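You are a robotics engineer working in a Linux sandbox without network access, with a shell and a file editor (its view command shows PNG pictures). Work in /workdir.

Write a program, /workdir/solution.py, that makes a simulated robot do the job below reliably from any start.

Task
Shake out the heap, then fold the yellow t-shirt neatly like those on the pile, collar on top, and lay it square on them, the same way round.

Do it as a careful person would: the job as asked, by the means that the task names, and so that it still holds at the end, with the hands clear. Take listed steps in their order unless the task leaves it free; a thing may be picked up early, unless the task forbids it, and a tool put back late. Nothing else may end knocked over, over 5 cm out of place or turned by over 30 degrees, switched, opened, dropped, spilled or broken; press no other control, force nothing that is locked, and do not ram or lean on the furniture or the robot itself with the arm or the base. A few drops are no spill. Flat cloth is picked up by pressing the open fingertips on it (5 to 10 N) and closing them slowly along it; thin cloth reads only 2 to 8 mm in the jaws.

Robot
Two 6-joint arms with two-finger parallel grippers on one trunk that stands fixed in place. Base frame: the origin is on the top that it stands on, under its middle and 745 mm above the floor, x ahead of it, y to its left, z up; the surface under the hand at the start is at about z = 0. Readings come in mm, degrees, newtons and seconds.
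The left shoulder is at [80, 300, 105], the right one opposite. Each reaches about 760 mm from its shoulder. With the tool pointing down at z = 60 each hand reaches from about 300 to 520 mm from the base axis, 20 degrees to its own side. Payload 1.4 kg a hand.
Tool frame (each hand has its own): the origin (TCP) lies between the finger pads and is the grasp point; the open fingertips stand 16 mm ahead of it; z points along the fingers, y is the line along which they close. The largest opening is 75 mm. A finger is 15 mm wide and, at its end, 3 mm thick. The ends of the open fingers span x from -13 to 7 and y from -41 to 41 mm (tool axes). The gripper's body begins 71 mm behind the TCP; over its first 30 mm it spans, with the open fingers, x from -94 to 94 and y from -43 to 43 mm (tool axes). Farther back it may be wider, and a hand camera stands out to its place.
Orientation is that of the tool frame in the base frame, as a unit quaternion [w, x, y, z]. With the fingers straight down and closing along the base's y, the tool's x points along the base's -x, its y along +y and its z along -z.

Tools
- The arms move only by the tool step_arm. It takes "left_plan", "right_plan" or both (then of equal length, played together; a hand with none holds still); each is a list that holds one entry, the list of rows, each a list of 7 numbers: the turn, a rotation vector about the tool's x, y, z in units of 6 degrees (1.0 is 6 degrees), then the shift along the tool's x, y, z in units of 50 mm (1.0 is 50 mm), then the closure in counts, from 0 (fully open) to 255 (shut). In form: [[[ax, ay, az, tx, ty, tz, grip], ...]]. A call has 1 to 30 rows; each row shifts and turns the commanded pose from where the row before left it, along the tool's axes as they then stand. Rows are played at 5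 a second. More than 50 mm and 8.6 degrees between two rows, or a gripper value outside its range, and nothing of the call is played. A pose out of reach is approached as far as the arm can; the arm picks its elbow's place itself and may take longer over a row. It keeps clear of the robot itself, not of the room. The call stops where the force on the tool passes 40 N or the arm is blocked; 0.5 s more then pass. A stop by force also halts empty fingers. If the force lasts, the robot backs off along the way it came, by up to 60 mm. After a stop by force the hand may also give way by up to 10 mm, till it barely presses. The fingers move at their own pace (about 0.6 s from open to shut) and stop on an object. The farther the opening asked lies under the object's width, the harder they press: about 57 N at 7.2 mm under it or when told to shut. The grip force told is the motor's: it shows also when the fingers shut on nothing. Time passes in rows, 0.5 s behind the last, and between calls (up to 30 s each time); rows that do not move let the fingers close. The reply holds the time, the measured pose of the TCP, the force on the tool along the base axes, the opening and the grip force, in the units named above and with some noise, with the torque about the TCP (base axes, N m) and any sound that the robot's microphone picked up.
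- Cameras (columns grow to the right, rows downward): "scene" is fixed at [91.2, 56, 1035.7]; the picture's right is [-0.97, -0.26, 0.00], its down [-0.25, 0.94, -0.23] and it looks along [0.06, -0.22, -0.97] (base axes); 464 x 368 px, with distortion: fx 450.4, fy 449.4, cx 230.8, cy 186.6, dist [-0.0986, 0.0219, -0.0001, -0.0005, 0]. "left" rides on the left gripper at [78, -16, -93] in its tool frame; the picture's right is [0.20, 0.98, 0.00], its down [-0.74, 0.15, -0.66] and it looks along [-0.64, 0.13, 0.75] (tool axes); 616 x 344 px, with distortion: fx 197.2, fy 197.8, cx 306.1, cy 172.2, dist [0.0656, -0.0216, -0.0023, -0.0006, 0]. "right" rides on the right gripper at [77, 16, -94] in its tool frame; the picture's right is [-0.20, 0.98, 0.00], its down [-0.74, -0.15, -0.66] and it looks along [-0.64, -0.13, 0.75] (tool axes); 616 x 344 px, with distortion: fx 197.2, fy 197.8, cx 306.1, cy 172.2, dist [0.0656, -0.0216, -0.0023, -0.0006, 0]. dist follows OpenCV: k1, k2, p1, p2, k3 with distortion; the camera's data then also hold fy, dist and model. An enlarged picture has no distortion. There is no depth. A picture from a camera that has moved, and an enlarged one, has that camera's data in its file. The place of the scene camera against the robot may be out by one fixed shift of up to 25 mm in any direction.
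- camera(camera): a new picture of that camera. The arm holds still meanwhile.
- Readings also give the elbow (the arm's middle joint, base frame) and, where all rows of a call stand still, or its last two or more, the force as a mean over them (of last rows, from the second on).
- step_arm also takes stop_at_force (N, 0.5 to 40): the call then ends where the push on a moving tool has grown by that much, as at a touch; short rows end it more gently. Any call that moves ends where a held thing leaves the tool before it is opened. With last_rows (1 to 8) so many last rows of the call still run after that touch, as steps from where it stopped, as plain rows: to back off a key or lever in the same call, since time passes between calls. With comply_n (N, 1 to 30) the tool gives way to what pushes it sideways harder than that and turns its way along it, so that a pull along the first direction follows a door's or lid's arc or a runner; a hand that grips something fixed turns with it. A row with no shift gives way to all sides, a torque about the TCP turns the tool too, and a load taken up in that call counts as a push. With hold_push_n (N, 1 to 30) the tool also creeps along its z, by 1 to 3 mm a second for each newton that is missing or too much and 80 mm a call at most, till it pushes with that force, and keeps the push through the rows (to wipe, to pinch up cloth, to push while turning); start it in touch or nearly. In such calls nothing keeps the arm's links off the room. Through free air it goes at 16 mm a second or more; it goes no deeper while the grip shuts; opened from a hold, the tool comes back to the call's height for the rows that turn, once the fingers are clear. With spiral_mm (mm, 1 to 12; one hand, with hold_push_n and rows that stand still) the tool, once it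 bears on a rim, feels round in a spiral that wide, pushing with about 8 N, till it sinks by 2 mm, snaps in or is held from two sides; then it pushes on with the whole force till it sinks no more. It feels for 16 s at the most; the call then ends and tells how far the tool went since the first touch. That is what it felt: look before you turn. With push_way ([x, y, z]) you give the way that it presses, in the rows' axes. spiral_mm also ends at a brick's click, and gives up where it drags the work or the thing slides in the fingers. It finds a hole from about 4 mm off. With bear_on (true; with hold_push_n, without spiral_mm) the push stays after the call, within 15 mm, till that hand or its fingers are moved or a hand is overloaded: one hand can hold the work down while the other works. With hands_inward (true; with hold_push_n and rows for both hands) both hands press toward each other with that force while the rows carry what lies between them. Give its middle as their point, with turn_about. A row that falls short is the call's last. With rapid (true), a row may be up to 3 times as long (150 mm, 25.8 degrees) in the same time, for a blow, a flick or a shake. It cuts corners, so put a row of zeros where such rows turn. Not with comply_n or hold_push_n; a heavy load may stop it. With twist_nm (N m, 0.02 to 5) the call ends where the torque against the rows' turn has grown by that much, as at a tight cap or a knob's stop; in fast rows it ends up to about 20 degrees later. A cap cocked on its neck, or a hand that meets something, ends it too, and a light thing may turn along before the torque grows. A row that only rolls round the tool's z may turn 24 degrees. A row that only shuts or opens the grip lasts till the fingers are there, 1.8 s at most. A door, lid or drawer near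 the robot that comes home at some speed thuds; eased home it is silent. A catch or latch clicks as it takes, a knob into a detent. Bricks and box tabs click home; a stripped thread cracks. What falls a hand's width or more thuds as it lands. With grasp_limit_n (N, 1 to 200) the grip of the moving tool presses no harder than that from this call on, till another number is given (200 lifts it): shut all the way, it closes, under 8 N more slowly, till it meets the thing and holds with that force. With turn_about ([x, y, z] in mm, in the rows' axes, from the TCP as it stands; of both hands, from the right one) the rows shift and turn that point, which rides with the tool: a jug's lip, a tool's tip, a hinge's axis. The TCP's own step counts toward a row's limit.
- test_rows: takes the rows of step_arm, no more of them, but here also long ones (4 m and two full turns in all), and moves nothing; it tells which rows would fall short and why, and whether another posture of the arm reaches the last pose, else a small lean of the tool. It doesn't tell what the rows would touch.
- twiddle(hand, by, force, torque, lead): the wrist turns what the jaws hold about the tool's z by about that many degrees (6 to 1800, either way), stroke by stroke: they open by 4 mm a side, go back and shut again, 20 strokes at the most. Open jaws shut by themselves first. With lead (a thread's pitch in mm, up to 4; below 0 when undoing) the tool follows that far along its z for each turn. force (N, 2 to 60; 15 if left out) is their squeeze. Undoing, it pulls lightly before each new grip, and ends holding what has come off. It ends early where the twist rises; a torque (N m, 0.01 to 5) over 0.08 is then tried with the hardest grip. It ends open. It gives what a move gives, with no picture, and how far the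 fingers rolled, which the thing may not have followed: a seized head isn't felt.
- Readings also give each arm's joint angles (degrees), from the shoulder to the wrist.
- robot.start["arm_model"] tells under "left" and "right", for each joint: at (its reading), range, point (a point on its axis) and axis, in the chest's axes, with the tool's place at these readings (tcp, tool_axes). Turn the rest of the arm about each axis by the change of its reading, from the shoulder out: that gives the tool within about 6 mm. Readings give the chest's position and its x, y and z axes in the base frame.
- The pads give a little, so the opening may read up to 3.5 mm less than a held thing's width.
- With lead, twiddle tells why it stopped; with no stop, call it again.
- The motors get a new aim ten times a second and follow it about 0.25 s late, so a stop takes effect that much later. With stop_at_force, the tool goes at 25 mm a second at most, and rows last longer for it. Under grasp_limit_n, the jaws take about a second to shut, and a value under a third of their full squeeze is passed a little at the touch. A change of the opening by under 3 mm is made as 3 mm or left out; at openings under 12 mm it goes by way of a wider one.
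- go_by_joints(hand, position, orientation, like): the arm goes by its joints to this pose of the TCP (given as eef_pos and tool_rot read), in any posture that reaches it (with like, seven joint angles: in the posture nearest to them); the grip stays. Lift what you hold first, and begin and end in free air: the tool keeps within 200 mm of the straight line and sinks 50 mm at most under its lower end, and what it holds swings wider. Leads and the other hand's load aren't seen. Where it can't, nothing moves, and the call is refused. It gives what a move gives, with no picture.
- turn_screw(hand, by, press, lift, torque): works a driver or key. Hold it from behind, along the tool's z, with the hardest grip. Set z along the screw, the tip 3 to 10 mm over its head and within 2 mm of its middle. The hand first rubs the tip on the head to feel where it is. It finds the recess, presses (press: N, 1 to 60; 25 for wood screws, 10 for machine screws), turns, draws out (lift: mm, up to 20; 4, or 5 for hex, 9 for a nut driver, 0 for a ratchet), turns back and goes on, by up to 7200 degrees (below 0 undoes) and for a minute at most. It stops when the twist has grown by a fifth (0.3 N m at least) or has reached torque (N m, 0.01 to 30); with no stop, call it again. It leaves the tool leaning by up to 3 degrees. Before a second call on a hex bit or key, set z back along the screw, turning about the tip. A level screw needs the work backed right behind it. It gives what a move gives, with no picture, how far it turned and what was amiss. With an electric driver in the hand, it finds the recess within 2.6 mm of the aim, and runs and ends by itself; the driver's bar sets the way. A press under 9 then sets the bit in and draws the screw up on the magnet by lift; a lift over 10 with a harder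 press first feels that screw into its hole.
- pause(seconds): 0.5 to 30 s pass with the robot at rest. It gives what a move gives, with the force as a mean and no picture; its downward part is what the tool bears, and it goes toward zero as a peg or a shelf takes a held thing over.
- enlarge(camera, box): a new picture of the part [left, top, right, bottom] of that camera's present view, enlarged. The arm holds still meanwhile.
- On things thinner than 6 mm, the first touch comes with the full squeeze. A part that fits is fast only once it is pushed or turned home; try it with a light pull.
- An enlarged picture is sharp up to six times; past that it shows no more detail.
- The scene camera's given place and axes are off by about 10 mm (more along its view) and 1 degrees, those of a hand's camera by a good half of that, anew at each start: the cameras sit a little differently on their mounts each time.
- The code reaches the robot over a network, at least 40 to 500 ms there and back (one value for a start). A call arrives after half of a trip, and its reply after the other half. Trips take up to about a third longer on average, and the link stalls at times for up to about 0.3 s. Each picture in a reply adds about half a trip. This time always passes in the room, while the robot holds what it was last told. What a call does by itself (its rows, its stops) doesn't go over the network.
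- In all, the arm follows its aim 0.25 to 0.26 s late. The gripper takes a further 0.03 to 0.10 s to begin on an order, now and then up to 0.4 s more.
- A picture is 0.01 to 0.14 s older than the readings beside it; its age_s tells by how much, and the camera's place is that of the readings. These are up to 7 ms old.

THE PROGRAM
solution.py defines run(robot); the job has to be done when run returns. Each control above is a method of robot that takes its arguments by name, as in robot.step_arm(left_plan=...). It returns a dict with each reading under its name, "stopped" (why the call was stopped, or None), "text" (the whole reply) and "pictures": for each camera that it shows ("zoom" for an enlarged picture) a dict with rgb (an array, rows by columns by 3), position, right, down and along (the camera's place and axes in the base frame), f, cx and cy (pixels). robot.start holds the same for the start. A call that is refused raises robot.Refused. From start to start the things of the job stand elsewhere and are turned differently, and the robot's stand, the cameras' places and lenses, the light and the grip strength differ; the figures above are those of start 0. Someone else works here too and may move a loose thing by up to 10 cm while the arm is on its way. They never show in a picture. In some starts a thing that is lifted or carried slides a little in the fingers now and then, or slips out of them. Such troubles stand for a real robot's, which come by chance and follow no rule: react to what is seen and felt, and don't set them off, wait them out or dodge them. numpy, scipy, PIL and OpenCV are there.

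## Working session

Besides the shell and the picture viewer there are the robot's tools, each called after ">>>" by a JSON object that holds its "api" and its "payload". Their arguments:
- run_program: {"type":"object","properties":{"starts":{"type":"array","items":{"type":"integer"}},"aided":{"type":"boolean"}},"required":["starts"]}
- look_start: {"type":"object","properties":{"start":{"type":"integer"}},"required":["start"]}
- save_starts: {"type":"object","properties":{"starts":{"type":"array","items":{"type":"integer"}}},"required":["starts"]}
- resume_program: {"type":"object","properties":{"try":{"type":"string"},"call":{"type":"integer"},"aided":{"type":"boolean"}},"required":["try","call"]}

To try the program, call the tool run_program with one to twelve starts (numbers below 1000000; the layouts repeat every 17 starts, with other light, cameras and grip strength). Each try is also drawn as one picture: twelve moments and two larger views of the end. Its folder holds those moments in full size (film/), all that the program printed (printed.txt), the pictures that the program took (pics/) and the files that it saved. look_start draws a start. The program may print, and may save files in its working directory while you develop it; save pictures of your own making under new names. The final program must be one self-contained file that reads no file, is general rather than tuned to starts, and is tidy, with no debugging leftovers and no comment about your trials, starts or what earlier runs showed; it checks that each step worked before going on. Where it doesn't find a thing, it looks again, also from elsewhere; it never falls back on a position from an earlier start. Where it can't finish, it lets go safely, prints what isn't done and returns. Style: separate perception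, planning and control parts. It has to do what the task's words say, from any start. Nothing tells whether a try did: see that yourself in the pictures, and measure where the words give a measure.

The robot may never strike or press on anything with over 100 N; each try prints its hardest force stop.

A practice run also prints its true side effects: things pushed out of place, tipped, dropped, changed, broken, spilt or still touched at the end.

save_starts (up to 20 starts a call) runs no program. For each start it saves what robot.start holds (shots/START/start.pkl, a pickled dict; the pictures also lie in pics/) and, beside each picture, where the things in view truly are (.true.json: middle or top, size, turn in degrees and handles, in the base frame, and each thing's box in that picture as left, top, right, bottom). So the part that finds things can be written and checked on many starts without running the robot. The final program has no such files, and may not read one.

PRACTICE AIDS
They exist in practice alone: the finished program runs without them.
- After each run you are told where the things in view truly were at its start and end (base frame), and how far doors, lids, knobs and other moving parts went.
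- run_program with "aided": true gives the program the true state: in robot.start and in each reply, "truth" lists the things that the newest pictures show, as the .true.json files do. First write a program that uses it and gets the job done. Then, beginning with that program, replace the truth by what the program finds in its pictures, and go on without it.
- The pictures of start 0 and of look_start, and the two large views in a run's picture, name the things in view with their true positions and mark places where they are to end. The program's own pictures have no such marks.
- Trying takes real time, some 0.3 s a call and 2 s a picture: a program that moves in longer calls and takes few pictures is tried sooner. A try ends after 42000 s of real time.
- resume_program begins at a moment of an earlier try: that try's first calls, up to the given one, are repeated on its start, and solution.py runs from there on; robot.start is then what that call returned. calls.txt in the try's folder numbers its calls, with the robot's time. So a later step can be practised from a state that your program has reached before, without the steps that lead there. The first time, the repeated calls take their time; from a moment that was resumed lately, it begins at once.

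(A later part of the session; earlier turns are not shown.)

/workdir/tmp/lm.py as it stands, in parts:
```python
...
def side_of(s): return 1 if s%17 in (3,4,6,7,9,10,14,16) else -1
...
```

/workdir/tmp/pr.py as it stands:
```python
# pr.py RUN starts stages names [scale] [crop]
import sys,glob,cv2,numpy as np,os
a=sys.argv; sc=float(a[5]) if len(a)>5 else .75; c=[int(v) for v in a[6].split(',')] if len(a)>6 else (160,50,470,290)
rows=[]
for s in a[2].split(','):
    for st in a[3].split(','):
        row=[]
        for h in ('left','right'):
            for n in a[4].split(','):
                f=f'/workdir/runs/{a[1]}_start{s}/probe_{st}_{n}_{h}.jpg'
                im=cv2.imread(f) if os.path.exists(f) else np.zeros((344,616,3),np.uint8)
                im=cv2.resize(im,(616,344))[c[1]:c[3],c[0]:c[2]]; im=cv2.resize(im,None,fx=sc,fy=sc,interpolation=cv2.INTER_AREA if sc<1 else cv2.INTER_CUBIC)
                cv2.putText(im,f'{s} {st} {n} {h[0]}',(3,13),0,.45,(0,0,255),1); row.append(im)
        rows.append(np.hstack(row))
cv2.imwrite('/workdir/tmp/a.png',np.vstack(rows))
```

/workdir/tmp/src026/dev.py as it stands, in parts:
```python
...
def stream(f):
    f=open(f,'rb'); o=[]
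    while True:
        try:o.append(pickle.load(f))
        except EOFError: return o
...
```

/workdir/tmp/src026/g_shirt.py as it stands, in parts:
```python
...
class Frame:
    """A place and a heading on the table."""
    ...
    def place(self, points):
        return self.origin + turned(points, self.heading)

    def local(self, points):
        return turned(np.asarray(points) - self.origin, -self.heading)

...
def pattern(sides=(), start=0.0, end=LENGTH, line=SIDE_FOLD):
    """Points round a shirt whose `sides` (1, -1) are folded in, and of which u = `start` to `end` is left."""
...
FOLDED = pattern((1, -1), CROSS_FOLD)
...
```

View /workdir/tmp/a.png

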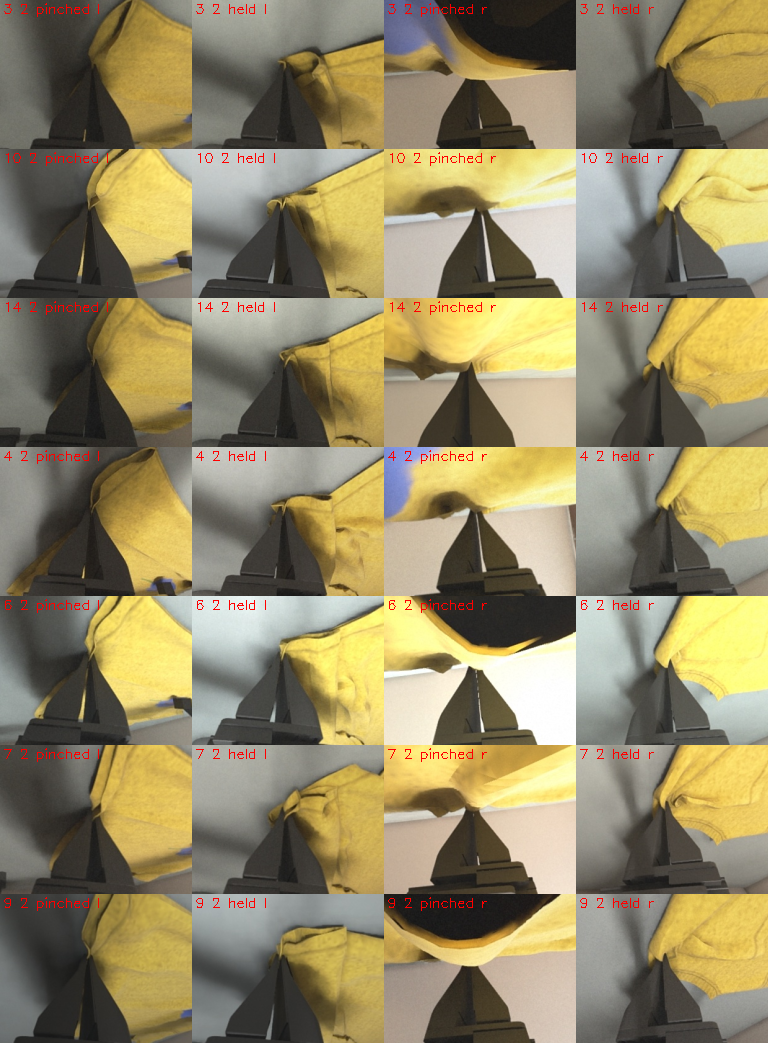

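```bash
cd /workdir/tmp
for s in 3 14 4 6 7 9; do echo == $s; awk '/# located (side|tuck) /{n=1} n{print} /# pile \[/{exit}' ../runs/026_start$s/log.txt | grep -E "take|pinched|opened|located" | tail -7 | sed 's/array//g; s/  */ /g' | cut -c1-250; done; echo; grep -n -B6 -A3 STOP ../runs/026_start10/log.txt | cut -c1-330; tail -25 ../runs/026_start10/log.txt | cut -c1-200; grep -n -B4 -A2 "STOP.*force" ../runs/026_start8/log.txt | tail -40| cut -c1-300
```

```text
== 3
# located side [297.8 200.4] -87.3 1.0 74455.0
# take {'left': ([360.8, 167.9, 16.4, -51.3, 9.3, -28.4]), 'right': ([230.1, 148.7, 16.4, 47.7, 26.6, 13.6])} {'left': ([ 383.3, -145.4, 33. , 56.7, 8.5, -19.9]), 'right': ([ 238.4, -167.1, 28.5, -45.3, 20.1, 48. ])}
# pinched left SlantScoop 47 lag 2.8 gap 3.9 [ 3.7 -0.2 2.8]
# pinched right SlantScoop 47 lag -0.5 gap 3.5 [ 0.1 -0.6 4.2]
# opened 48 [3.5, 3.1]
# located half [293.3 196.6] -88.6 0.77 41316.0
== 14
# located half [279.9 197. ] -85.9 0.95 73345.0
# take {'left': ([344.1, 166.3, 16.4, -49.9, 10. , -28.2]), 'right': ([209. , 143. , 16.4, 58.1, 23.7, 18.2])} {'left': ([ 376.6, -146.5, 33. , 58.1, 8.9, -19.7]), 'right': ([ 226.6, -173.2, 28.3, -51.9, 20.5, 51.7])}
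# pinched left SlantScoop 47 lag 2.6 gap 3.1 [ 2.4 1.1 -0.4]
# pinched right SlantScoop 47 lag -1.2 gap 1.2 [-2.2 -5.8 1.3]
# pinched right SlantScoop 47 lag -2.3 gap 2.3 [ 5.8 -10.3 1.8]
# opened 48 [3.1, 2.0]
# located half [274.5 198.8] -87.3 0.71 43725.0
== 4
# located side [309.7 219.6] -92.4 0.84 68959.0
# take {'left': ([356.1, 181. , 16.4, -56.4, 6.8, -29.1]), 'right': ([236.2, 175.3, 16.4, 51.6, 25.6, 15.4])} {'left': ([ 358.6, -130.9, 33. , 51.6, 6.7, -20.6]), 'right': ([ 225.5, -145.1, 28.3, -47.4, 16.4, 53.1])}
# pinched left SlantScoop 47 lag 7.7 gap 3.2 [ 7.6 2.4 -0.1]
# pinched right SlantScoop 47 lag 3.6 gap 4.1 [1. 7. 6.3]
# opened 48 [3.1, 3.4]
# located half [277.2 225.6] -87.6 0.79 40344.0
== 6
# located half [296.3 210.2] -89.8 0.9 70654.0
# take {'left': ([350.7, 174.9, 16.4, -53.8, 8. , -28.8]), 'right': ([229.6, 159.4, 15.9, 54.2, 29.6, 23. ])} {'left': ([ 361. , -138.9, 33. , 54.2, 7.6, -20.3]), 'right': ([ 227.8, -155.9, 28.3, -46.8, 15.9, 53.3])}
# pinched left SlantScoop 47 lag 4.5 gap 4.9 [ 2.9 3.6 -0.5]
# pinched right SlantScoop 47 lag 15.6 gap 0.0 [-17.5 2.4 0.3]
# pinched right SlantScoop 47 lag 3.1 gap 4.1 [ 1.7 -6.2 2.3]
# opened 48 [4.3, 3.5]
# located half [285.2 217.6] -86.4 0.78 39593.0
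== 7
# take {'left': ([358.6, 175.3, 16.4, -46.8, 11.5, -27.6]), 'right': ([225.3, 167.5, 16.4, 52.2, 25.4, 15.7])} {'left': ([ 364.2, -139.1, 33. , 52.2, 6.9, -20.5]), 'right': ([ 218.4, -152. , 30.4, -56.8, 8.7, 48.7])}
# pinched left SlantScoop 47 lag 7.4 gap 2.8 [7.5 2.8 0.2]
# pinched right SlantScoop 47 lag 0.6 gap 1.6 [-0.8 0. 2.3]
# pinched left SlantScoop 47 lag 4.1 gap 5.3 [-3.9 -1.2 0.8]
# pinched right SlantScoop 47 lag 3.9 gap 3.5 [6.2 1.1 2.8]
# opened 48 [4.8, 3.0]
# located half [298.3 219.1] -91.4 0.76 44807.0
== 9
# located tuck [311.1 211.2] -92.1 0.86 71440.0
# take {'left': ([359.3, 169.7, 16.6, -56.1, 2.4, -22.5]), 'right': ([237.7, 163.7, 15.9, 60.9, 26.7, 26.3])} {'left': ([ 361.8, -137.7, 33. , 51.9, 6.7, -20.6]), 'right': ([ 228.3, -153.6, 28.3, -47.1, 16.1, 53.2])}
# pinched left SlantScoop 47 lag 7.7 gap 2.4 [ 9.4 -0.2 1.2]
# pinched right SlantScoop 47 lag 3.5 gap 3.6 [ 3.2 13. 4.9]
# pinched left SlantScoop 47 lag 5.1 gap 4.5 [-0.6 -4.6 1.7]
# opened 48 [3.9, 3.3]
# located half [330. 216.4] -96.3 0.81 39916.0

5-4 step_arm real=7 t=6.1 left_plan=6 rapid=True | l [24.5, 522.4, 289.4] F=[0, -2, -2] gap=0.0
6-5 camera real=9 t=None camera=left TRUE own=[[170, 49, 2], [199, -38, 2], [230, -65, 1], [188, 114, 1]] neck=[333, 12, 2] open=0.2 top=73.0
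7-# pile at [149.6 586.3] 39959.0 [ 60.4 641.5]
8-6 step_arm real=10 t=8.5 left_plan=7 right_plan=7 rapid=True | l [449.6, 311.4, 120.3] F=[0, 0, 1] gap=0.0 | r [449.3, -310.6, 120.3] F=[-1, 0, 2] gap=75.1
9-7 camera real=11 t=None camera=scene TRUE own=[[170, 49, 2], [199, -38, 2], [230, -65, 1], [188, 114, 1]] neck=[333, 12, 2] open=0.2 top=73.0
10-8 step_arm real=13 t=10.7 left_plan=6 rapid=True | l [382.8, 252.0, 53.5] F=[0, 0, 0] gap=0.0
11:9 step_arm real=15 t=13.3 left_plan=11 stop_at_force=6 | l [383.1, 250.9, 17.0] F=[0, -1, 2] gap=0.0 STOP stopped in row 10 (left hand): the force on the tool changed by as much as was asked; the 
12-10 step_arm real=16 t=15.1 left_plan=6 rapid=True | l [369.5, 262.8, 82.0] F=[-1, 1, 0] gap=0.0
13-11 enlarge real=17 t=None camera=scene box=[253, 228, 356, 310] TRUE own=[[170, 49, 2], [199, -38, 2], [230, -65, 1], [188, 114, 1]] neck=[333, 12, 2] open=0.2 top=73.0
14-12 step_arm real=18 t=16.2 left_plan=2 | l [369.3, 262.8, 45.1] F=[0, 0, 1] gap=0.0
15:13 step_arm real=20 t=19.2 left_plan=11 stop_at_force=6 | l [368.7, 260.9, 3.8] F=[-1, 0, 0] gap=0.0 STOP stopped in row 11 (left hand): the force on the tool changed by as much as was asked; the 
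16-14 step_arm real=21 t=20.8 left_plan=5 rapid=True | l [461.5, 249.2, 82.1] F=[-3, -1, -1] gap=0.0
17-15 enlarge real=22 t=None camera=scene box=[262, 271, 365, 353] TRUE own=[[170, 49, 2], [199, -38, 2], [230, -65, 1], [188, 114, 1]] neck=[333, 12, 2] open=0.2 top=73.0
18-16 step_arm real=23 t=21.9 left_plan=2 | l [460.4, 249.3, 46.5] F=[0, 0, 1] gap=0.0
19:17 step_arm real=25 t=24.9 left_plan=11 stop_at_force=6 | l [461.3, 249.3, 5.2] F=[-2, 0, 0] gap=0.0 STOP stopped in row 11 (left hand): the force on the tool changed by as much as was asked; the 
20-18 step_arm real=26 t=26.7 left_plan=6 rapid=True | l [466.8, 181.3, 51.3] F=[0, -1, 1] gap=0.0
21:19 step_arm real=28 t=29.2 left_plan=11 stop_at_force=6 | l [465.4, 180.9, 17.6] F=[-3, 1, 0] gap=0.0 STOP stopped in row 9 (left hand): the force on the tool changed by as much as was asked; the c
22-20 step_arm real=29 t=31.2 left_plan=7 rapid=True | l [450.2, 311.5, 119.5] F=[0, 0, 2] gap=0.0
23-21 step_arm real=31 t=33.9 right_plan=9 rapid=True | r [382.6, -250.1, 53.1] F=[2, 0, 0] gap=0.0
24:22 step_arm real=33 t=36.5 right_plan=11 stop_at_force=6 | r [381.7, -251.1, 16.4] F=[-2, 0, 0] gap=0.0 STOP stopped in row 10 (right hand): the force on the tool changed by as much as was asked; the
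25-23 step_arm real=34 t=38.0 right_plan=4 rapid=True | r [370.5, -260.6, 81.8] F=[3, -1, 1] gap=0.0
26-24 enlarge real=35 t=None camera=scene box=[23, 286, 126, 368] TRUE own=[[170, 49, 2], [199, -38, 2], [230, -65, 1], [188, 114, 1]] neck=[333, 12, 2] open=0.2 top=73.0
27-25 step_arm real=36 t=39.2 right_plan=2 | r [370.6, -260.3, 46.7] F=[0, -1, 1] gap=0.0
28:26 step_arm real=38 t=41.6 right_plan=11 stop_at_force=6 | r [369.7, -260.2, 15.2] F=[-1, -1, 0] gap=0.0 STOP stopped in row 9 (right hand): the force on the tool changed by as much as was asked; the 
29-27 step_arm real=39 t=43.9 right_plan=8 rapid=True | r [449.5, -243.4, 83.5] F=[-2, -1, 0] gap=0.0
30-28 step_arm real=40 t=44.9 right_plan=2 | r [449.2, -244.2, 46.6] F=[0, 0, 1] gap=0.0
31:29 step_arm real=42 t=47.4 right_plan=11 stop_at_force=6 | r [451.0, -243.5, 12.3] F=[0, -1, 0] gap=0.0 STOP stopped in row 10 (right hand): the force on the tool changed by as much as was asked; the
32-30 step_arm real=44 t=49.7 right_plan=8 rapid=True | r [468.4, -180.4, 52.4] F=[-3, -1, 0] gap=0.0
33:31 step_arm real=45 t=52.3 right_plan=11 stop_at_force=6 | r [467.0, -181.1, 16.5] F=[-4, -2, -1] gap=0.0 STOP stopped in row 9 (right hand): the force on the tool changed by as much as was asked; the 
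34-32 step_arm real=47 t=54.5 right_plan=8 rapid=True | r [422.7, -118.9, 81.8] F=[2, 0, 0] gap=0.0
35-33 enlarge real=48 t=None camera=scene box=[95, 286, 198, 368] TRUE own=[[170, 49, 2], [199, -38, 2], [230, -65, 1], [188, 114, 1]] neck=[333, 12, 2] open=0.2 top=73.0
36-34 step_arm real=49 t=55.6 right_plan=2 | r [422.9, -118.4, 45.8] F=[-2, 0, 1] gap=0.0
37:35 step_arm real=50 t=58.0 right_plan=11 stop_at_force=6 | r [422.6, -117.2, 13.0] F=[-1, -1, -1] gap=0.0 STOP stopped in row 9 (right hand): the force on the tool changed by as much as was asked; the 
38-36 step_arm real=52 t=60.1 right_plan=7 rapid=True | r [449.6, -310.3, 122.1] F=[-1, 0, -1] gap=0.0
39-37 camera real=53 t=None camera=scene TRUE own=[[170, 49, 2], [199, -38, 2], [230, -65, 1], [188, 114, 1]] neck=[333, 12, 2] open=0.2 top=73.0
40-38 enlarge real=54 t=None camera=scene box=[114, 166, 259, 281] TRUE own=[[170, 49, 2], [199, -38, 2], [230, -65, 1], [188, 114, 1]] neck=[333, 12, 2] open=0.2 top=73.0
41-39 enlarge real=55 t=None camera=scene box=[114, 225, 259, 340] TRUE own=[[170, 49, 2], [199, -38, 2], [230, -65, 1], [188, 114, 1]] neck=[333, 12, 2] open=0.2 top=73.0
42-40 step_arm real=61 t=64.3 left_plan=12 right_plan=12 rapid=True | l [158.8, 113.6, 75.2] F=[0, 0, 0] gap=42.2 | r [231.6, -70.9, 78.1] F=[-3, -2, 1] gap=42.2
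43-41 camera real=63 t=None camera=scene TRUE own=[[170, 49, 2], [199, -38, 2], [230, -65, 1], [188, 114, 1]] neck=[333, 12, 2] open=0.2 top=73.0
44-# take {'left': array([ 152. ,  108.8,   16.9, -103.1,   -4.5,  -19.5]), 'right': array([232.6, -72.9,  16.7, -18.2, -26.6,   8.7])} {'left': array([549.4, 219.6, 454.2, -79.3,  98.1, -22.1]), 'right': array([549.6,  33.6, 455.6, -41.4, 103.1, -32.8])}
45:42 step_arm real=101 t=66.4 left_plan=4 right_plan=4 | l [158.7, 113.9, 25.5] F=[-3, 2, 19] gap=42.2 | r [227.4, -68.3, 25.5] F=[0, -1, 1] gap=42.2 STOP stopped in row 4 (left hand): the force on the tool passed its limit at 45 N (the readings
46-43 step_arm real=121 t=67.2 left_plan=1 right_plan=1 | l [158.5, 113.5, 26.1] F=[-1, 2, 16] gap=42.2 | r [227.3, -68.3, 24.5] F=[3, 0, 4] gap=42.2
47-44 step_arm real=137 t=68.0 left_plan=1 right_plan=1 | l [158.3, 113.2, 26.4] F=[-2, 2, 15] gap=42.2 | r [226.9, -67.6, 24.0] F=[0, -2, 5] gap=42.2
48-45 step_arm real=158 t=68.8 right_plan=1 | r [226.1, -67.7, 23.6] F=[1, -2, 6] gap=42.2
# located side [263.9 227. ] -86.8 0.99 73628.0
# Setback the hands cannot get to the cloth
# Traceback (most recent call last):
  File "/workdir/src/j_job.py", line 235, in run
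    part()
    ~~~~^^
  File "/workdir/src/j_job.py", line 210, in do
    self.shake_and_fold()
    ~~~~~~~~~~~~~~~~~~~^^
  File "/workdir/src/j_job.py", line 205, in shake_and_fold
    self.insist(self.fold_across)
    ~~~~~~~~~~~^^^^^^^^^^^^^^^^^^
  File "/workdir/src/j_job.py", line 47, in insist
    return step(*arguments)
  File "/workdir/src/j_job.py", line 130, in fold_across
    self.handler.carry(cross_folds(self.cloth, self.frame), self.cloth, 45.0)
    ~~~~~~~~~~~~~~~~~~^^^^^^^^^^^^^^^^^^^^^^^^^^^^^^^^^^^^^^^^^^^^^^^^^^^^^^^
  File "/workdir/src/h_moves.py", line 153, in carry
    grips, _, paths, courses = self.take((way for moves in options for way in carries(self.cell, self.arms.now, moves, pace)), cloth)
                               ~~~~~~~~~^^^^^^^^^^^^^^^^^^^^^^^^^^^^^^^^^^^^^^^^^^^^^^^^^^^^^^^^^^^^^^^^^^^^^^^^^^^^^^^^^^^^^^^^^^^^^
  File "/workdir/src/h_moves.py", line 114, in take
    raise NoWay("the hands cannot get to the cloth")
a_head.NoWay: the hands cannot get to the cloth

237 step_arm real=2108 t=294.7 left_plan=3 right_plan=3 rapid=True | l [454.4, 300.8, 236.7] F=[1, -1, -2] gap=74.7 | r [444.0, -315.4, 125.8] F=[0, 0, 1] gap=74.7
25-23 enlarge real=44 t=None camera=scene box=[50, 180, 153, 262] TRUE own=[[316, -9, 2], [284, 78, 2], [253, 104, 1], [299, -74, 1]] neck=[151, 25, 2] open=0.21 top=73.0
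26-24 step_arm real=45 t=46.9 right_plan=2 | r [450.5, -244.9, 47.6] F=[0, 0, 1] gap=0.0
27:25 step_arm real=46 t=49.6 right_plan=11 stop_at_force=6 | r [450.8, -244.5, 13.3] F=[-1, 0, 1] gap=0.0 STOP stopped in row 10 (right hand): the force on the tool changed by as much as was asked; the
28-26 step_arm real=48 t=51.6 right_plan=6 rapid=True | r [469.6, -181.0, 52.0] F=[1, 1, 0] gap=0.0
29:27 step_arm real=50 t=54.4 right_plan=11 stop_at_force=6 | r [468.4, -180.9, 17.2] F=[-3, -2, 0] gap=0.0 STOP stopped in row 10 (right hand): the force on the tool changed by as much as was asked; the
30-28 step_arm real=52 t=56.8 right_plan=8 rapid=True | r [419.7, -111.1, 82.2] F=[1, -1, 2] gap=0.0
31-29 enlarge real=53 t=None camera=scene box=[94, 217, 197, 299] TRUE own=[[316, -9, 2], [284, 78, 2], [253, 104, 1], [299, -74, 1]] neck=[151, 25, 2] open=0.21 top=73.0
32-30 step_arm real=54 t=58.4 right_plan=2 | r [419.2, -111.8, 44.5] F=[0, 1, 0] gap=0.0
33:31 step_arm real=55 t=61.0 right_plan=11 stop_at_force=6 | r [419.0, -111.2, 11.8] F=[0, 0, 1] gap=0.0 STOP stopped in row 9 (right hand): the force on the tool changed by as much as was asked; the 
34-32 step_arm real=57 t=62.9 right_plan=6 rapid=True | r [476.7, 27.5, 83.8] F=[0, -1, 1] gap=0.0
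35-33 enlarge real=58 t=None camera=scene box=[115, 286, 218, 368] TRUE own=[[316, -9, 2], [284, 78, 2], [253, 104, 1], [299, -74, 1]] neck=[151, 25, 2] open=0.21 top=73.0
36-34 step_arm real=59 t=64.5 right_plan=2 | r [476.0, 27.7, 46.3] F=[2, 1, 0] gap=0.0
37:35 step_arm real=61 t=67.3 right_plan=11 stop_at_force=6 | r [475.6, 30.1, 12.8] F=[-1, -2, 1] gap=0.0 STOP stopped in row 10 (right hand): the force on the tool changed by as much as was asked; the
38-36 step_arm real=62 t=69.8 right_plan=9 rapid=True | r [311.9, 124.6, 161.6] F=[1, 2, 0] gap=0.0
39-37 enlarge real=63 t=None camera=scene box=[208, 269, 311, 350] TRUE own=[[316, -9, 2], [284, 78, 2], [253, 104, 1], [299, -74, 1]] neck=[151, 25, 2] open=0.21 top=73.0
--
52-49 step_arm real=331 t=91.5 left_plan=4 right_plan=4 | l [239.3, 115.7, 24.6] F=[-1, 0, 7] gap=1.8 | r [332.6, -68.1, 19.2] F=[0, 1, 8] gap=2.0
53-# pinched left Grip 42 lag -3.2 gap 1.8 [-3.3 -4.2 10.4]
54-# pinched right Grip 42 lag -3.9 gap 2.0 [-3.9  0.2  2.9]
55-50 step_arm real=446 t=96.1 left_plan=18 right_plan=18 rapid=True | l [552.8, -30.1, 456.2] F=[-4, 4, -2] gap=1.4 | r [545.4, -226.4, 452.5] F=[-3, 0, -3] gap=1.6
56:51 step_arm real=585 t=102.9 left_plan=16 right_plan=16 stop_at_force=7 | l [553.7, 83.9, 457.4] F=[-2, 2, -2] gap=1.4 | r [546.5, -357.2, 450.5] F=[-1, 2, -1] gap=1.6 STOP stopped in row 16 (left hand): the force on the tool changed by as much as was asked; the 
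57-# span 429.80046159537886
58-52 step_arm real=680 t=108.0 left_plan=21 right_plan=21 rapid=True | l [208.7, 189.1, 24.5] F=[-1, 0, 0] gap=1.4 | r [224.4, -238.3, 20.2] F=[1, -1, 9] gap=1.6
--
275-# take {'left': array([ 169.3,   61.9,   16.6, -105.8,    6.1,  -22.5]), 'right': array([179.3, -87. ,  15.8, 110.2,  -1.2,  37.9])} {'left': array([505.5,  80.8,  33.7, -69.8,   9.7, -26.3]), 'right': array([508.1, -74.5,  33.2,  74.2,   9.8,  34.6])}
276-239 step_arm real=2003 t=343.7 left_plan=4 right_plan=4 rapid=True | l [138.6, 61.5, 23.9] F=[0, -1, 1] gap=47.7 | r [164.8, -94.2, 18.6] F=[2, -9, 21] gap=47.2
277-240 step_arm real=2026 t=344.7 left_plan=1 right_plan=1 | l [138.0, 61.2, 21.2] F=[0, 0, 2] gap=47.7 | r [165.2, -93.9, 19.3] F=[0, -6, 15] gap=47.2
278-241 step_arm real=2047 t=345.7 left_plan=1 | l [138.8, 61.3, 19.4] F=[1, 1, 9] gap=47.7
279:242 step_arm real=2074 t=347.1 left_plan=2 right_plan=2 | l [138.1, 61.5, 19.2] F=[-1, 0, 3] gap=29.7 | r [157.0, -96.1, 18.9] F=[0, -6, 13] gap=29.5 STOP stopped in row 2 (right hand): the force on the tool passed its limit at 46 N (the reading
280-# pinched left Scoop 45 lag 0.0 gap 29.7 [-30.1  -5.1   4. ]
281-# pinched right Scoop 45 lag 0.0 gap 29.5 [-21.3  -8.3   6.1]
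282-243 step_arm real=2093 t=348.0 left_plan=1 right_plan=1 | l [138.3, 61.5, 19.2] F=[0, 0, 2] gap=29.7 | r [157.1, -96.1, 18.9] F=[-1, -7, 13] gap=29.5
283-244 step_arm real=2112 t=349.2 left_plan=2 right_plan=2 | l [138.8, 61.4, 42.0] F=[0, 0, -2] gap=29.7 | r [157.8, -95.8, 40.7] F=[0, 0, -2] gap=29.3
284-245 step_arm real=2115 t=350.7 left_plan=1 right_plan=1 rapid=True | l [149.0, 68.2, 80.8] F=[-1, 1, -1] gap=59.8 | r [161.8, -92.2, 76.3] F=[0, 0, -1] gap=59.2
285:246 step_arm real=2127 t=352.5 left_plan=4 right_plan=4 rapid=True | l [151.1, 70.2, 21.4] F=[0, 1, 5] gap=59.8 | r [161.5, -93.8, 21.4] F=[1, -7, 14] gap=59.2 STOP stopped in row 4 (right hand): the force on the tool passed its limit at 44 N (the reading
286-247 step_arm real=2138 t=353.5 left_plan=1 | l [150.9, 70.3, 21.1] F=[0, 0, 8] gap=59.8
287-248 step_arm real=2149 t=354.4 left_plan=1 | l [151.1, 70.0, 21.0] F=[0, 1, 14] gap=59.6
288:249 step_arm real=2173 t=356.1 left_plan=2 right_plan=2 | l [142.0, 73.0, 18.6] F=[-1, 4, 12] gap=36.7 | r [152.3, -96.8, 19.5] F=[1, -6, 13] gap=36.4 STOP stopped in row 2 (right hand): the force on the tool passed its limit at 45 N (the reading
289-# pinched left Scoop 45 lag 0.0 gap 36.7 [-26.    6.6   3.4]
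290-# pinched right Scoop 45 lag 0.0 gap 36.4 [-25.8  -9.    6.7]
```

```bash
cd /workdir/tmp; python pr.py 026 3,14,6,4 4 pinched,held,opened 0.9 170,60,450,280; cp a.png b.png; python maps.py 026_start3,026_start14,026_start6,026_start4 p4,half 4 1.2 170 450 -270 90
```

```text
(no output)
```

View /workdir/tmp/b.png

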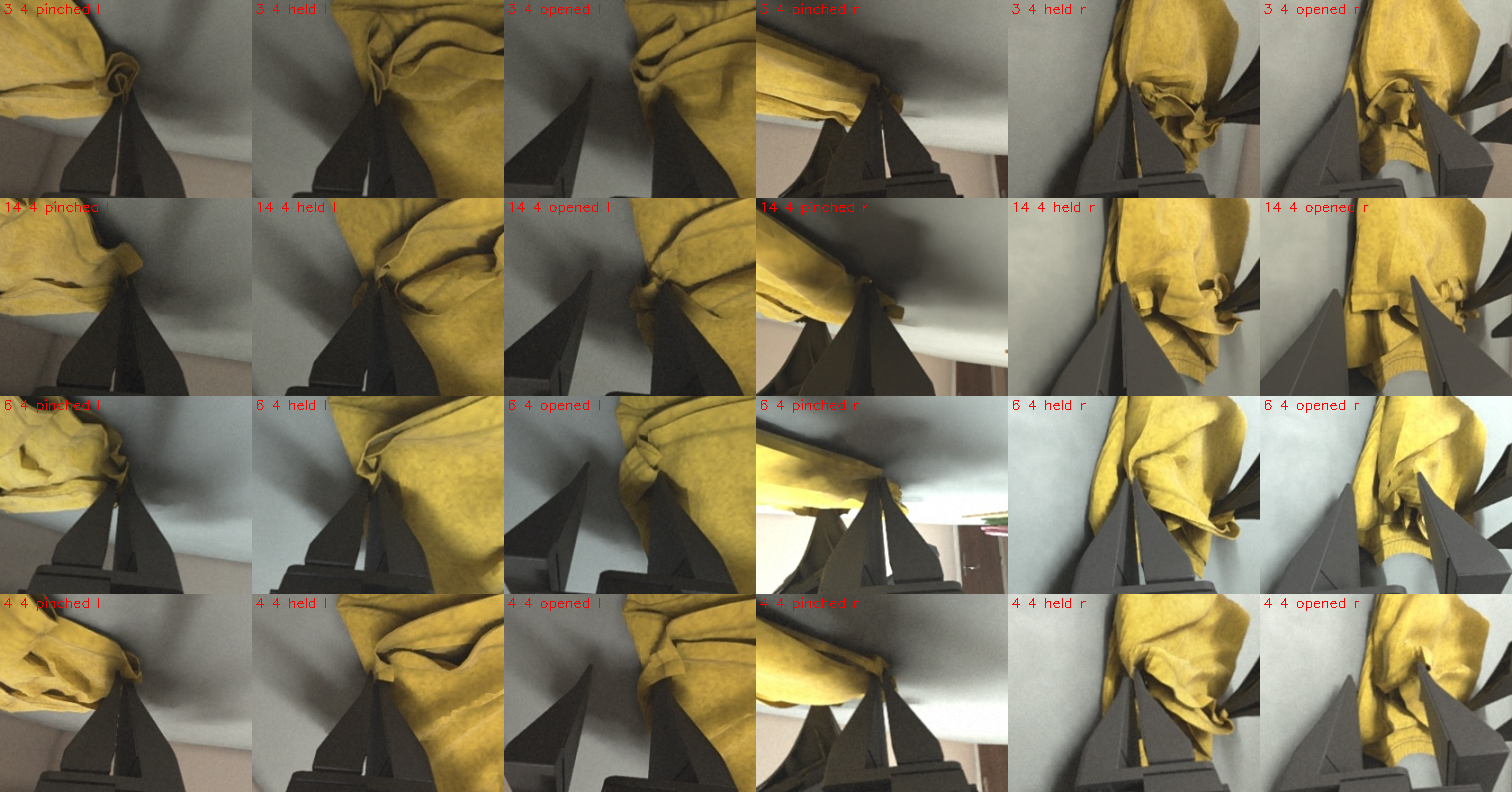

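View /workdir/tmp/a.png

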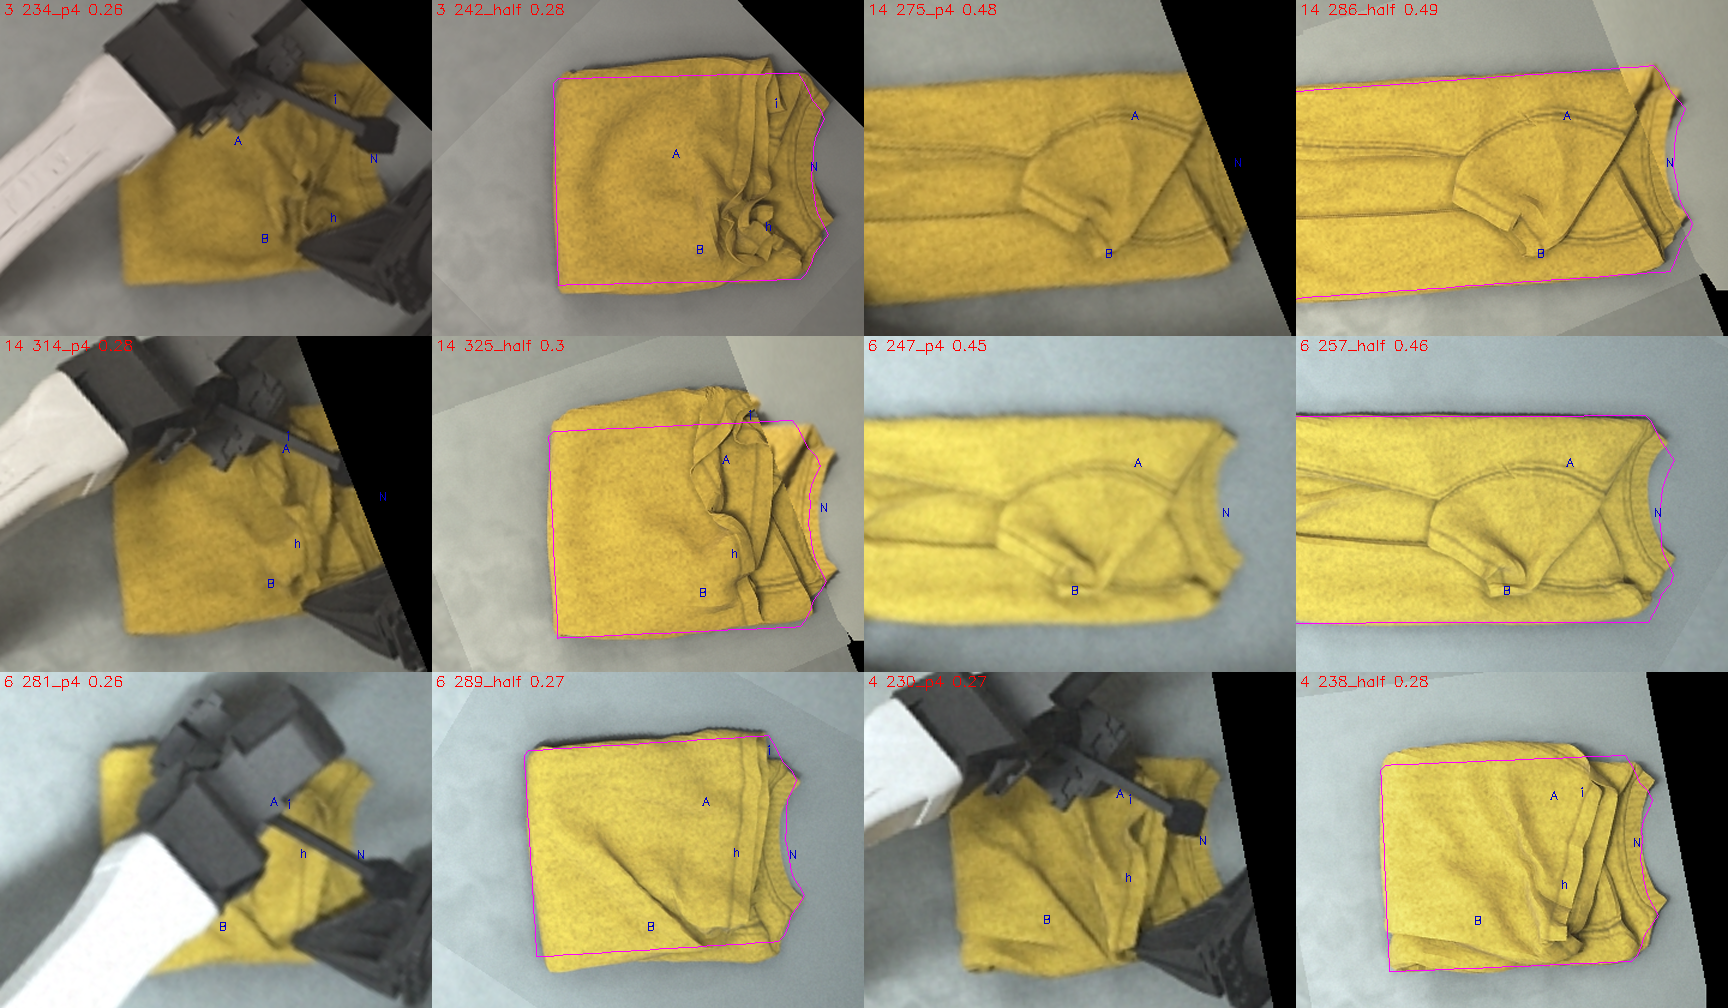

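```bash
cd /workdir/tmp; cat lm.py | head -60; cat > i1.py <<'E'
# true corners in the strip's frame after the side folds
import sys,re; from lm import *
def frame_of(line,shape):
    a,b=shape-shape.mean(0),line-line.mean(0); h=np.degrees(np.arctan2((a[:,0]*b[:,1]-a[:,1]*b[:,0]).sum(),(a*b).sum())); return Frame(line.mean(0),h,shape.mean(0))
for run in sys.argv[1].split(','):
  for d in sorted(glob.glob(f'/workdir/runs/{run}_start*'),key=lambda r:(side_of(int(r.split('start')[-1])),int(r.split('start')[-1]))):
    for m in stream(d+'/maps.pkl'):
        n=m[0][8:-4]
        if n not in sys.argv[2].split(',') or len(m[2])<2: continue
        S=[S for S in (pattern((1,-1)),pattern([1]),pattern([-1]),pattern(),FOLDED) if len(S)==len(m[2][1])]
        best=min(S,key=lambda S:abs(frame_of(m[2][1],S).place(S)-m[2][1]).max()); F=frame_of(m[2][1],best)
        t=[t for t in m[3] if 'yellow' in t['name']][0]; L=F.local(np.array(t['own_corners']+[t['neck']])[:,:2]).round().astype(int)
        O=F.local(m[2][0]); w=[(O[abs(O[:,0]-u)<8,1].max(initial=0).round(),O[abs(O[:,0]-u)<8,1].min(initial=0).round()) for u in (25,120,210,300,385)]
        print(run,d.split('start')[-1].rjust(2),n.ljust(8),' '.join(f'{k}({p[0]},{p[1]})' for k,p in zip('hiBAN',L)),'| w',' '.join(f'{a:.0f}/{b:.0f}' for a,b in w))
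E
python i1.py 026 side,sidehang,half; for s in 3 4 6 0 5; do echo == $s;  awk '/# located hem/{n++} n>=2{print} /# located half/{exit}' ../runs/026_start$s/log.txt | grep -E "take" | sed 's/array//g; s/  */ /g' | cut -c1-250; done
```

```text
import sys,glob,time; sys.path.insert(0,'/workdir/src')
from g_shirt import *
from dev import stream
class T(TableMap):
    def __init__(s): pass
def load(f):
    t=T(); t.rgb=np.zeros(MAP_SHAPE+(3,),np.uint8); t.rgb[120:,420:1380]=cv2.imread(f)[::-1,::-1,::-1]; t.seen=ndimage.binary_closing(t.rgb.max(-1)>0,iterations=2); return t
def each(pat,names=None):
    for d in sorted(glob.glob('/workdir/runs/'+pat),key=lambda r:(r.split('_')[0],int(r.split('start')[-1].split('_')[0]))):
        try: M=stream(d+'/maps.pkl')
        except FileNotFoundError: continue
        for f,marks,lines,truth in M:
            if names and f[8:-4] not in names: continue
            y=[t for t in truth or [] if 'yellow' in t['name']]
            yield d.split('/')[-1]+' '+f[4:-4],load(d+'/'+f),y[0] if y else None
class Sheet:
    def __init__(s,sc=.5,box=(60,640,-380,380)): s.ims=[]; s.sc=sc; s.box=box
    def add(s,rgb,text='',pts=(),pts2=(),box=None):
        x0,x1,y0,y1=[int(v) for v in (box if box is not None else s.box)]; P=400
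        im=np.pad(rgb,((P,P),(P,P),(0,0)))[x0+140+P:x1+140+P,y0+900+P:y1+900+P][::-1,::-1,::-1]
        im=cv2.resize(np.ascontiguousarray(im),None,fx=s.sc,fy=s.sc,interpolation=cv2.INTER_AREA if s.sc<1 else cv2.INTER_CUBIC)
        for q,c,r in ((pts,(0,0,255),1),(pts2,(255,0,0),3)):
            for p in q: cv2.circle(im,(int((y1-p[1]-.5)*s.sc),int((x1-p[0]-.5)*s.sc)),r,c,-1)
        for k,t in enumerate(text.split('\n')): cv2.putText(im,t,(3,14+14*k),0,.45,(0,0,200),1)
        s.ims.append(im)
    def save(s,cols=4,name='a'):
        h=max(i.shape[0] for i in s.ims); w=max(i.shape[1] for i in s.ims); ims=[np.pad(i,((0,h-i.shape[0]),(0,w-i.shape[1]),(0,0))) for i in s.ims]
        while len(ims)%cols: ims.append(ims[0]*0)
        cv2.imwrite(f'/workdir/tmp/{name}.png',np.vstack([np.hstack(ims[i:i+cols]) for i in range(0,len(ims),cols)]))
import json,pickle
def picture(f):
    p={k:(np.array(v) if isinstance(v,list) else v) for k,v in json.load(open(f[:-4]+'.json')).items()}; p['rgb']=cv2.imread(f)[...,::-1]; return p
def side_of(s): return 1 if s%17 in (3,4,6,7,9,10,14,16) else -1
def synth(points,F,flower=False):
    t=T(); t.rgb=np.full(MAP_SHAPE+(3,),150,np.uint8); t.seen=np.ones(MAP_SHAPE,bool)
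    cv2.fillPoly(t.rgb,[(F.place(points)-MAP_ORIGIN)[:,::-1].round().astype(np.int32)],(240,200,50))
    if flower: cv2.circle(t.rgb,tuple(int(v) for v in (F.place(FLOWER)-MAP_ORIGIN)[::-1]),35,(90,110,230),-1)
    return Cloth([t])
np.set_printoptions(precision=1,suppress=True,linewidth=200)
def explain(C,now,paths,every=2):
    from c_reach import joint_angles,tool_axes,linkage,BALL_RADII,JOINT_LIMITS
    n=len(next(iter(paths.values())))
    for k in range(0,n,every):
        o=''; B={}; bad=False
        for h in SIDE:
            p=paths[h][k] if h in paths else now[h]; a,room=joint_angles(h,p[:3],tool_axes(p)); B[h]=linkage(h,a)[2]; d=np.degrees(a); m=np.minimum(d-JOINT_LIMITS[0],JOINT_LIMITS[1]-d)
            cl=C.clearance(h,B[h]); bad|=min(m.min(),room,cl)<0
            o+=f" {p.round().astype(int).tolist()} j{m.argmin()+1}:{m.min():.0f} rm{room:.0f} cl{cl:.0f} |"
        G=np.linalg.norm(B['left'][:,None]-B['right'],axis=-1)-BALL_RADII[:,None]-BALL_RADII
        if bad or G.min()<23 or k==0 or k>=n-every: print(k,o,round(G.min()),[int(v) for v in np.unravel_index(G.argmin(),G.shape)])
026  0 side     h(12,-35) i(1,129) B(346,164) A(329,43) N(416,9) | w 146/-83 154/-85 164/-86 203/-84 179/-89
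026  0 side     h(20,-34) i(7,26) B(342,-41) A(332,28) N(422,11) | w 79/-82 87/-88 89/-89 88/-86 86/-90
026  0 half     h(377,-65) i(419,34) B(357,-37) A(340,34) N(430,11) | w 0/0 0/0 85/-96 88/-91 89/-90
026  2 side     h(6,-13) i(2,149) B(320,240) A(320,54) N(414,13) | w 160/-88 160/-87 162/-88 240/-86 194/-88
026  2 side     h(6,-5) i(11,31) B(318,-53) A(321,23) N(414,22) | w 87/-80 83/-84 71/-89 82/-85 95/-84
026  2 half     h(399,-17) i(404,46) B(312,-47) A(326,29) N(417,15) | w 0/0 0/0 64/-84 88/-87 93/-90
026  5 side     h(31,-3) i(15,145) B(346,238) A(341,43) N(427,-3) | w 156/-84 158/-88 159/-86 238/-87 180/-95
026  5 side     h(35,-3) i(26,23) B(338,-57) A(346,36) N(429,1) | w 75/-86 89/-89 89/-87 88/-86 85/-92
026  5 half     h(400,-19) i(370,23) B(348,-62) A(351,33) N(433,-2) | w 0/0 0/0 83/-67 91/-88 85/-92
026  8 side     h(1,-156) i(-2,151) B(346,172) A(342,-229) N(424,12) | w 160/-160 162/-162 165/-162 191/-226 168/-168
026  8 side     h(-2,-28) i(0,148) B(348,152) A(328,35) N(416,0) | w 157/-88 160/-88 162/-86 187/-83 171/-89
026  8 side     h(6,-21) i(6,12) B(347,-14) A(331,28) N(421,-1) | w 83/-86 88/-88 89/-86 85/-83 83/-91
026  8 half     h(3,-19) i(3,15) B(349,-12) A(329,30) N(420,2) | w 87/-88 89/-91 88/-89 85/-83 86/-90
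026  8 half     h(394,-21) i(390,40) B(355,-8) A(335,35) N(422,7) | w 0/0 0/0 79/-86 91/-94 92/-90
026 11 side     h(9,-22) i(7,147) B(347,129) A(341,37) N(420,1) | w 156/-93 159/-82 161/-84 184/-89 184/-97
026 11 side     h(16,-26) i(16,15) B(334,42) A(340,31) N(421,-3) | w 76/-95 90/-85 93/-85 89/-92 84/-101
026 11 half     h(411,-39) i(416,47) B(339,41) A(348,29) N(427,-4) | w 0/0 0/0 86/-93 89/-98 93/-92
026  3 sidehang h(2,-40) i(0,139) B(332,242) A(313,31) N(413,-3) | w 150/-81 157/-86 163/-88 243/-89 183/-90
026  3 side     h(12,-44) i(9,29) B(312,-64) A(304,23) N(418,3) | w 86/-86 89/-91 90/-90 90/-90 84/-89
026  3 half     h(386,-41) i(397,61) B(328,-59) A(311,21) N(425,8) | w 0/0 0/0 89/-93 99/-96 100/-88
026  4 sidehang h(18,-28) i(1,39) B(301,229) A(348,38) N(416,-3) | w 78/-86 119/-73 138/-82 239/-88 158/-93
026  4 side     h(20,-31) i(-2,32) B(276,-50) A(339,51) N(408,14) | w 77/-90 88/-80 86/-87 86/-90 82/-81
026  4 half     h(359,-19) i(378,57) B(285,-46) A(353,55) N(421,13) | w 0/0 0/0 94/-85 102/-91 91/-88
026  6 sidehang h(22,1) i(8,93) B(330,231) A(357,35) N(428,-9) | w 116/-79 136/-78 148/-84 249/-88 161/-90
026  6 side     h(29,-6) i(11,82) B(300,-60) A(354,47) N(425,3) | w 78/-84 86/-82 87/-89 86/-89 84/-86
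026  6 half     h(23,-7) i(12,73) B(295,-59) A(349,48) N(421,6) | w 80/-82 87/-85 86/-88 86/-88 84/-84
026  6 half     h(382,-9) i(416,74) B(306,-67) A(359,34) N(428,-14) | w 0/0 0/0 83/-92 90/-96 92/-103
026  7 sidehang h(28,22) i(22,83) B(325,251) A(362,49) N(428,15) | w 103/-83 140/-76 154/-82 249/-87 158/-89
026  7 side     h(32,10) i(15,80) B(294,-47) A(356,55) N(422,22) | w 82/-93 90/-87 92/-93 90/-95 87/-88
026  7 half     h(381,-7) i(398,113) B(306,-39) A(372,58) N(435,20) | w 0/0 0/0 109/-85 121/-86 122/-93
026  9 sidehang h(11,0) i(31,58) B(314,243) A(347,46) N(417,5) | w 72/-85 143/-80 151/-85 244/-86 169/-91
026  9 side     h(12,-10) i(18,57) B(286,-45) A(334,58) N(407,19) | w 83/-93 87/-90 88/-92 89/-91 86/-86
026  9 half     h(387,6) i(372,85) B(299,-43) A(344,60) N(415,21) | w 0/0 0/0 94/-85 116/-87 88/-90
026 10 sidehang h(11,-3) i(11,157) B(311,207) A(344,54) N(424,6) | w 153/-82 158/-84 159/-85 216/-87 172/-87
026 10 side     h(13,0) i(13,30) B(299,-3) A(348,54) N(425,2) | w 81/-87 87/-85 89/-86 88/-88 85/-89
026 14 sidehang h(14,-8) i(11,83) B(325,237) A(341,52) N(416,2) | w 117/-84 151/-83 157/-86 249/-86 167/-87
026 14 side     h(21,-20) i(15,79) B(308,-63) A(337,51) N(417,6) | w 90/-92 91/-94 90/-91 88/-90 88/-87
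026 14 half     h(18,-18) i(18,78) B(307,-63) A(337,50) N(419,5) | w 86/-90 90/-92 90/-91 88/-89 87/-87
026 14 half     h(360,-22) i(380,92) B(332,-54) A(357,56) N(436,12) | w 0/0 0/0 96/-86 115/-92 111/-84
== 3
# take {'left': ([164.1, 86.6, 16.2, -75.4, 8.3, -2. ]), 'right': ([524.4, 126.5, 15.3, 42.9, 32.2, 30. ])} {'left': ([549.2, 270.3, 454.2, -73.5, 99.2, -6. ]), 'right': ([ 550. , -105.1, 457. , -50. , 84.6, -72.7])}
# take {'left': ([441.8, 180. , 16.2, -81.1, -7.3, -5.2]), 'right': ([ 539.2, -126.2, 16. , 53.9, 14.8, 33.8])} {'right': ([ 254.1, -109.9, 24.5, 116.9, 51.9, 3.9]), 'left': ([343.1, 179.6, 24. , -99.1, 48. , -3.6])}
# take {'left': ([360.8, 167.9, 16.4, -51.3, 9.3, -28.4]), 'right': ([230.1, 148.7, 16.4, 47.7, 26.6, 13.6])} {'left': ([ 383.3, -145.4, 33. , 56.7, 8.5, -19.9]), 'right': ([ 238.4, -167.1, 28.5, -45.3, 20.1, 48. ])}
== 4
# take {'left': ([142.1, 67.4, 16.2, -51.8, 3.4, 7.8]), 'right': ([492.7, 144.8, 15.3, 48.5, 29.1, 33. ])} {'left': ([549.3, 267.8, 454.2, -73.8, 99.2, -6.5]), 'right': ([ 550. , -105.1, 457. , -50. , 84.6, -72.7])}
# take {'left': ([401.5, 94.5, 16.2, -89.7, -8. , -4. ]), 'right': ([513.1, -86.7, 16. , 72.3, 3.3, 36.7])} {'right': ([257.3, -75.3, 24.4, 99.3, 45.4, 19.6]), 'left': ([356.4, 94.2, 26.6, -89.7, 34. , -3.8])}
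# take {'left': ([356.1, 181. , 16.4, -56.4, 6.8, -29.1]), 'right': ([236.2, 175.3, 16.4, 51.6, 25.6, 15.4])} {'left': ([ 358.6, -130.9, 33. , 51.6, 6.7, -20.6]), 'right': ([ 225.5, -145.1, 28.3, -47.4, 16.4, 53.1])}
== 6
# take {'left': ([174.7, 86.9, 16.7, -67.2, 11.6, -8.2]), 'right': ([537.7, 121.2, 15.3, 33.1, 36.9, 24. ])} {'left': ([549.2, 272.5, 454.2, -73.2, 99.3, -5.6]), 'right': ([ 550. , -105.1, 457. , -50. , 84.6, -72.7])}
# take {'left': ([403.4, 147.1, 16.2, -89.1, -8.1, 3.9]), 'right': ([519.1, -94.3, 16. , 63.9, 8.6, 35.9])} {'right': ([246. , -84.2, 24.4, 117.9, 48. , 11.9]), 'left': ([342.5, 146.2, 24. , -89.1, 47.9, 4.8])}
# take {'left': ([344.3, 179.4, 16.4, -52.6, 8.7, -28.6]), 'right': ([220.4, 162.7, 15.9, 55.4, 29.1, 23.7])} {'left': ([ 363. , -134.3, 33. , 55.4, 8. , -20.1]), 'right': ([ 227.1, -155.8, 28.3, -45.6, 14.7, 53.6])}
== 0
# take {'left': ([ 177.1, -137.7, 16.6, 34.7, -14.4, -0.3]), 'right': ([ 460.9, -209.6, 16.2, -1.3, 4.2, 7.9])} {'right': ([449.7, 15.9, 29.2, -10.3, 35.4, -6.4]), 'left': ([174.2, -13.6, 25.6, -46.3, 5.8, -55.3])}
# take {'left': ([475.3, 162.8, 16.6, -14.3, 9.6, -10.7]), 'right': ([181.6, 127.9, 16.6, -32.3, -14.4, -0.3])} {'left': ([445.8, -18.6, 29.7, 3.7, 27.9, 1.8]), 'right': ([171. , 43. , 27. , 21.7, -1.4, 36. ])}
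# take {'left': ([ 175. , 79.4, 16.6, -104.4, 6.6, -22.4]), 'right': ([179.4, -62.5, 15.8, 111.6, -2.1, 37.9])} {'left': ([511. , 56.5, 32.3, -77.4, 9.6, -42.9]), 'right': ([484.9, -95.2, 31.6, 56.6, 9.2, 46.6])}
== 5
# take {'left': ([ 153.6, -138.3, 16.2, 11.5, -5.5, 7. ]), 'right': ([ 425. , -233.2, 16.6, -6.5, 12.8, 6.6])} {'right': ([439.5, 1.1, 29.7, -15.5, 27. , -7.5]), 'left': ([164.9, -4.1, 26.4, -42.5, 3.6, -49.4])}
# take {'left': ([477.3, 187.4, 16.6, -15.7, 9.4, -10.9]), 'right': ([186.5, 132.4, 16.6, -33.7, -14.4, 0. ])} {'left': ([435.3, -65.8, 29.1, 20.3, 25. , -9.9]), 'right': ([171.1, 24.8, 27. , 20.3, -0.5, 36.1])}
# take {'left': ([ 174.7, 59.2, 16.4, -112. , 0.6, -30.5]), 'right': ([163.8, -83. , 16.4, 113. , 0.1, 30.5])} {'left': ([496.5, 44.9, 33.2, -76. , 8.7, -34.9]), 'right': ([ 489.9, -108.2, 31.6, 59. , 7.2, 47. ])}
```

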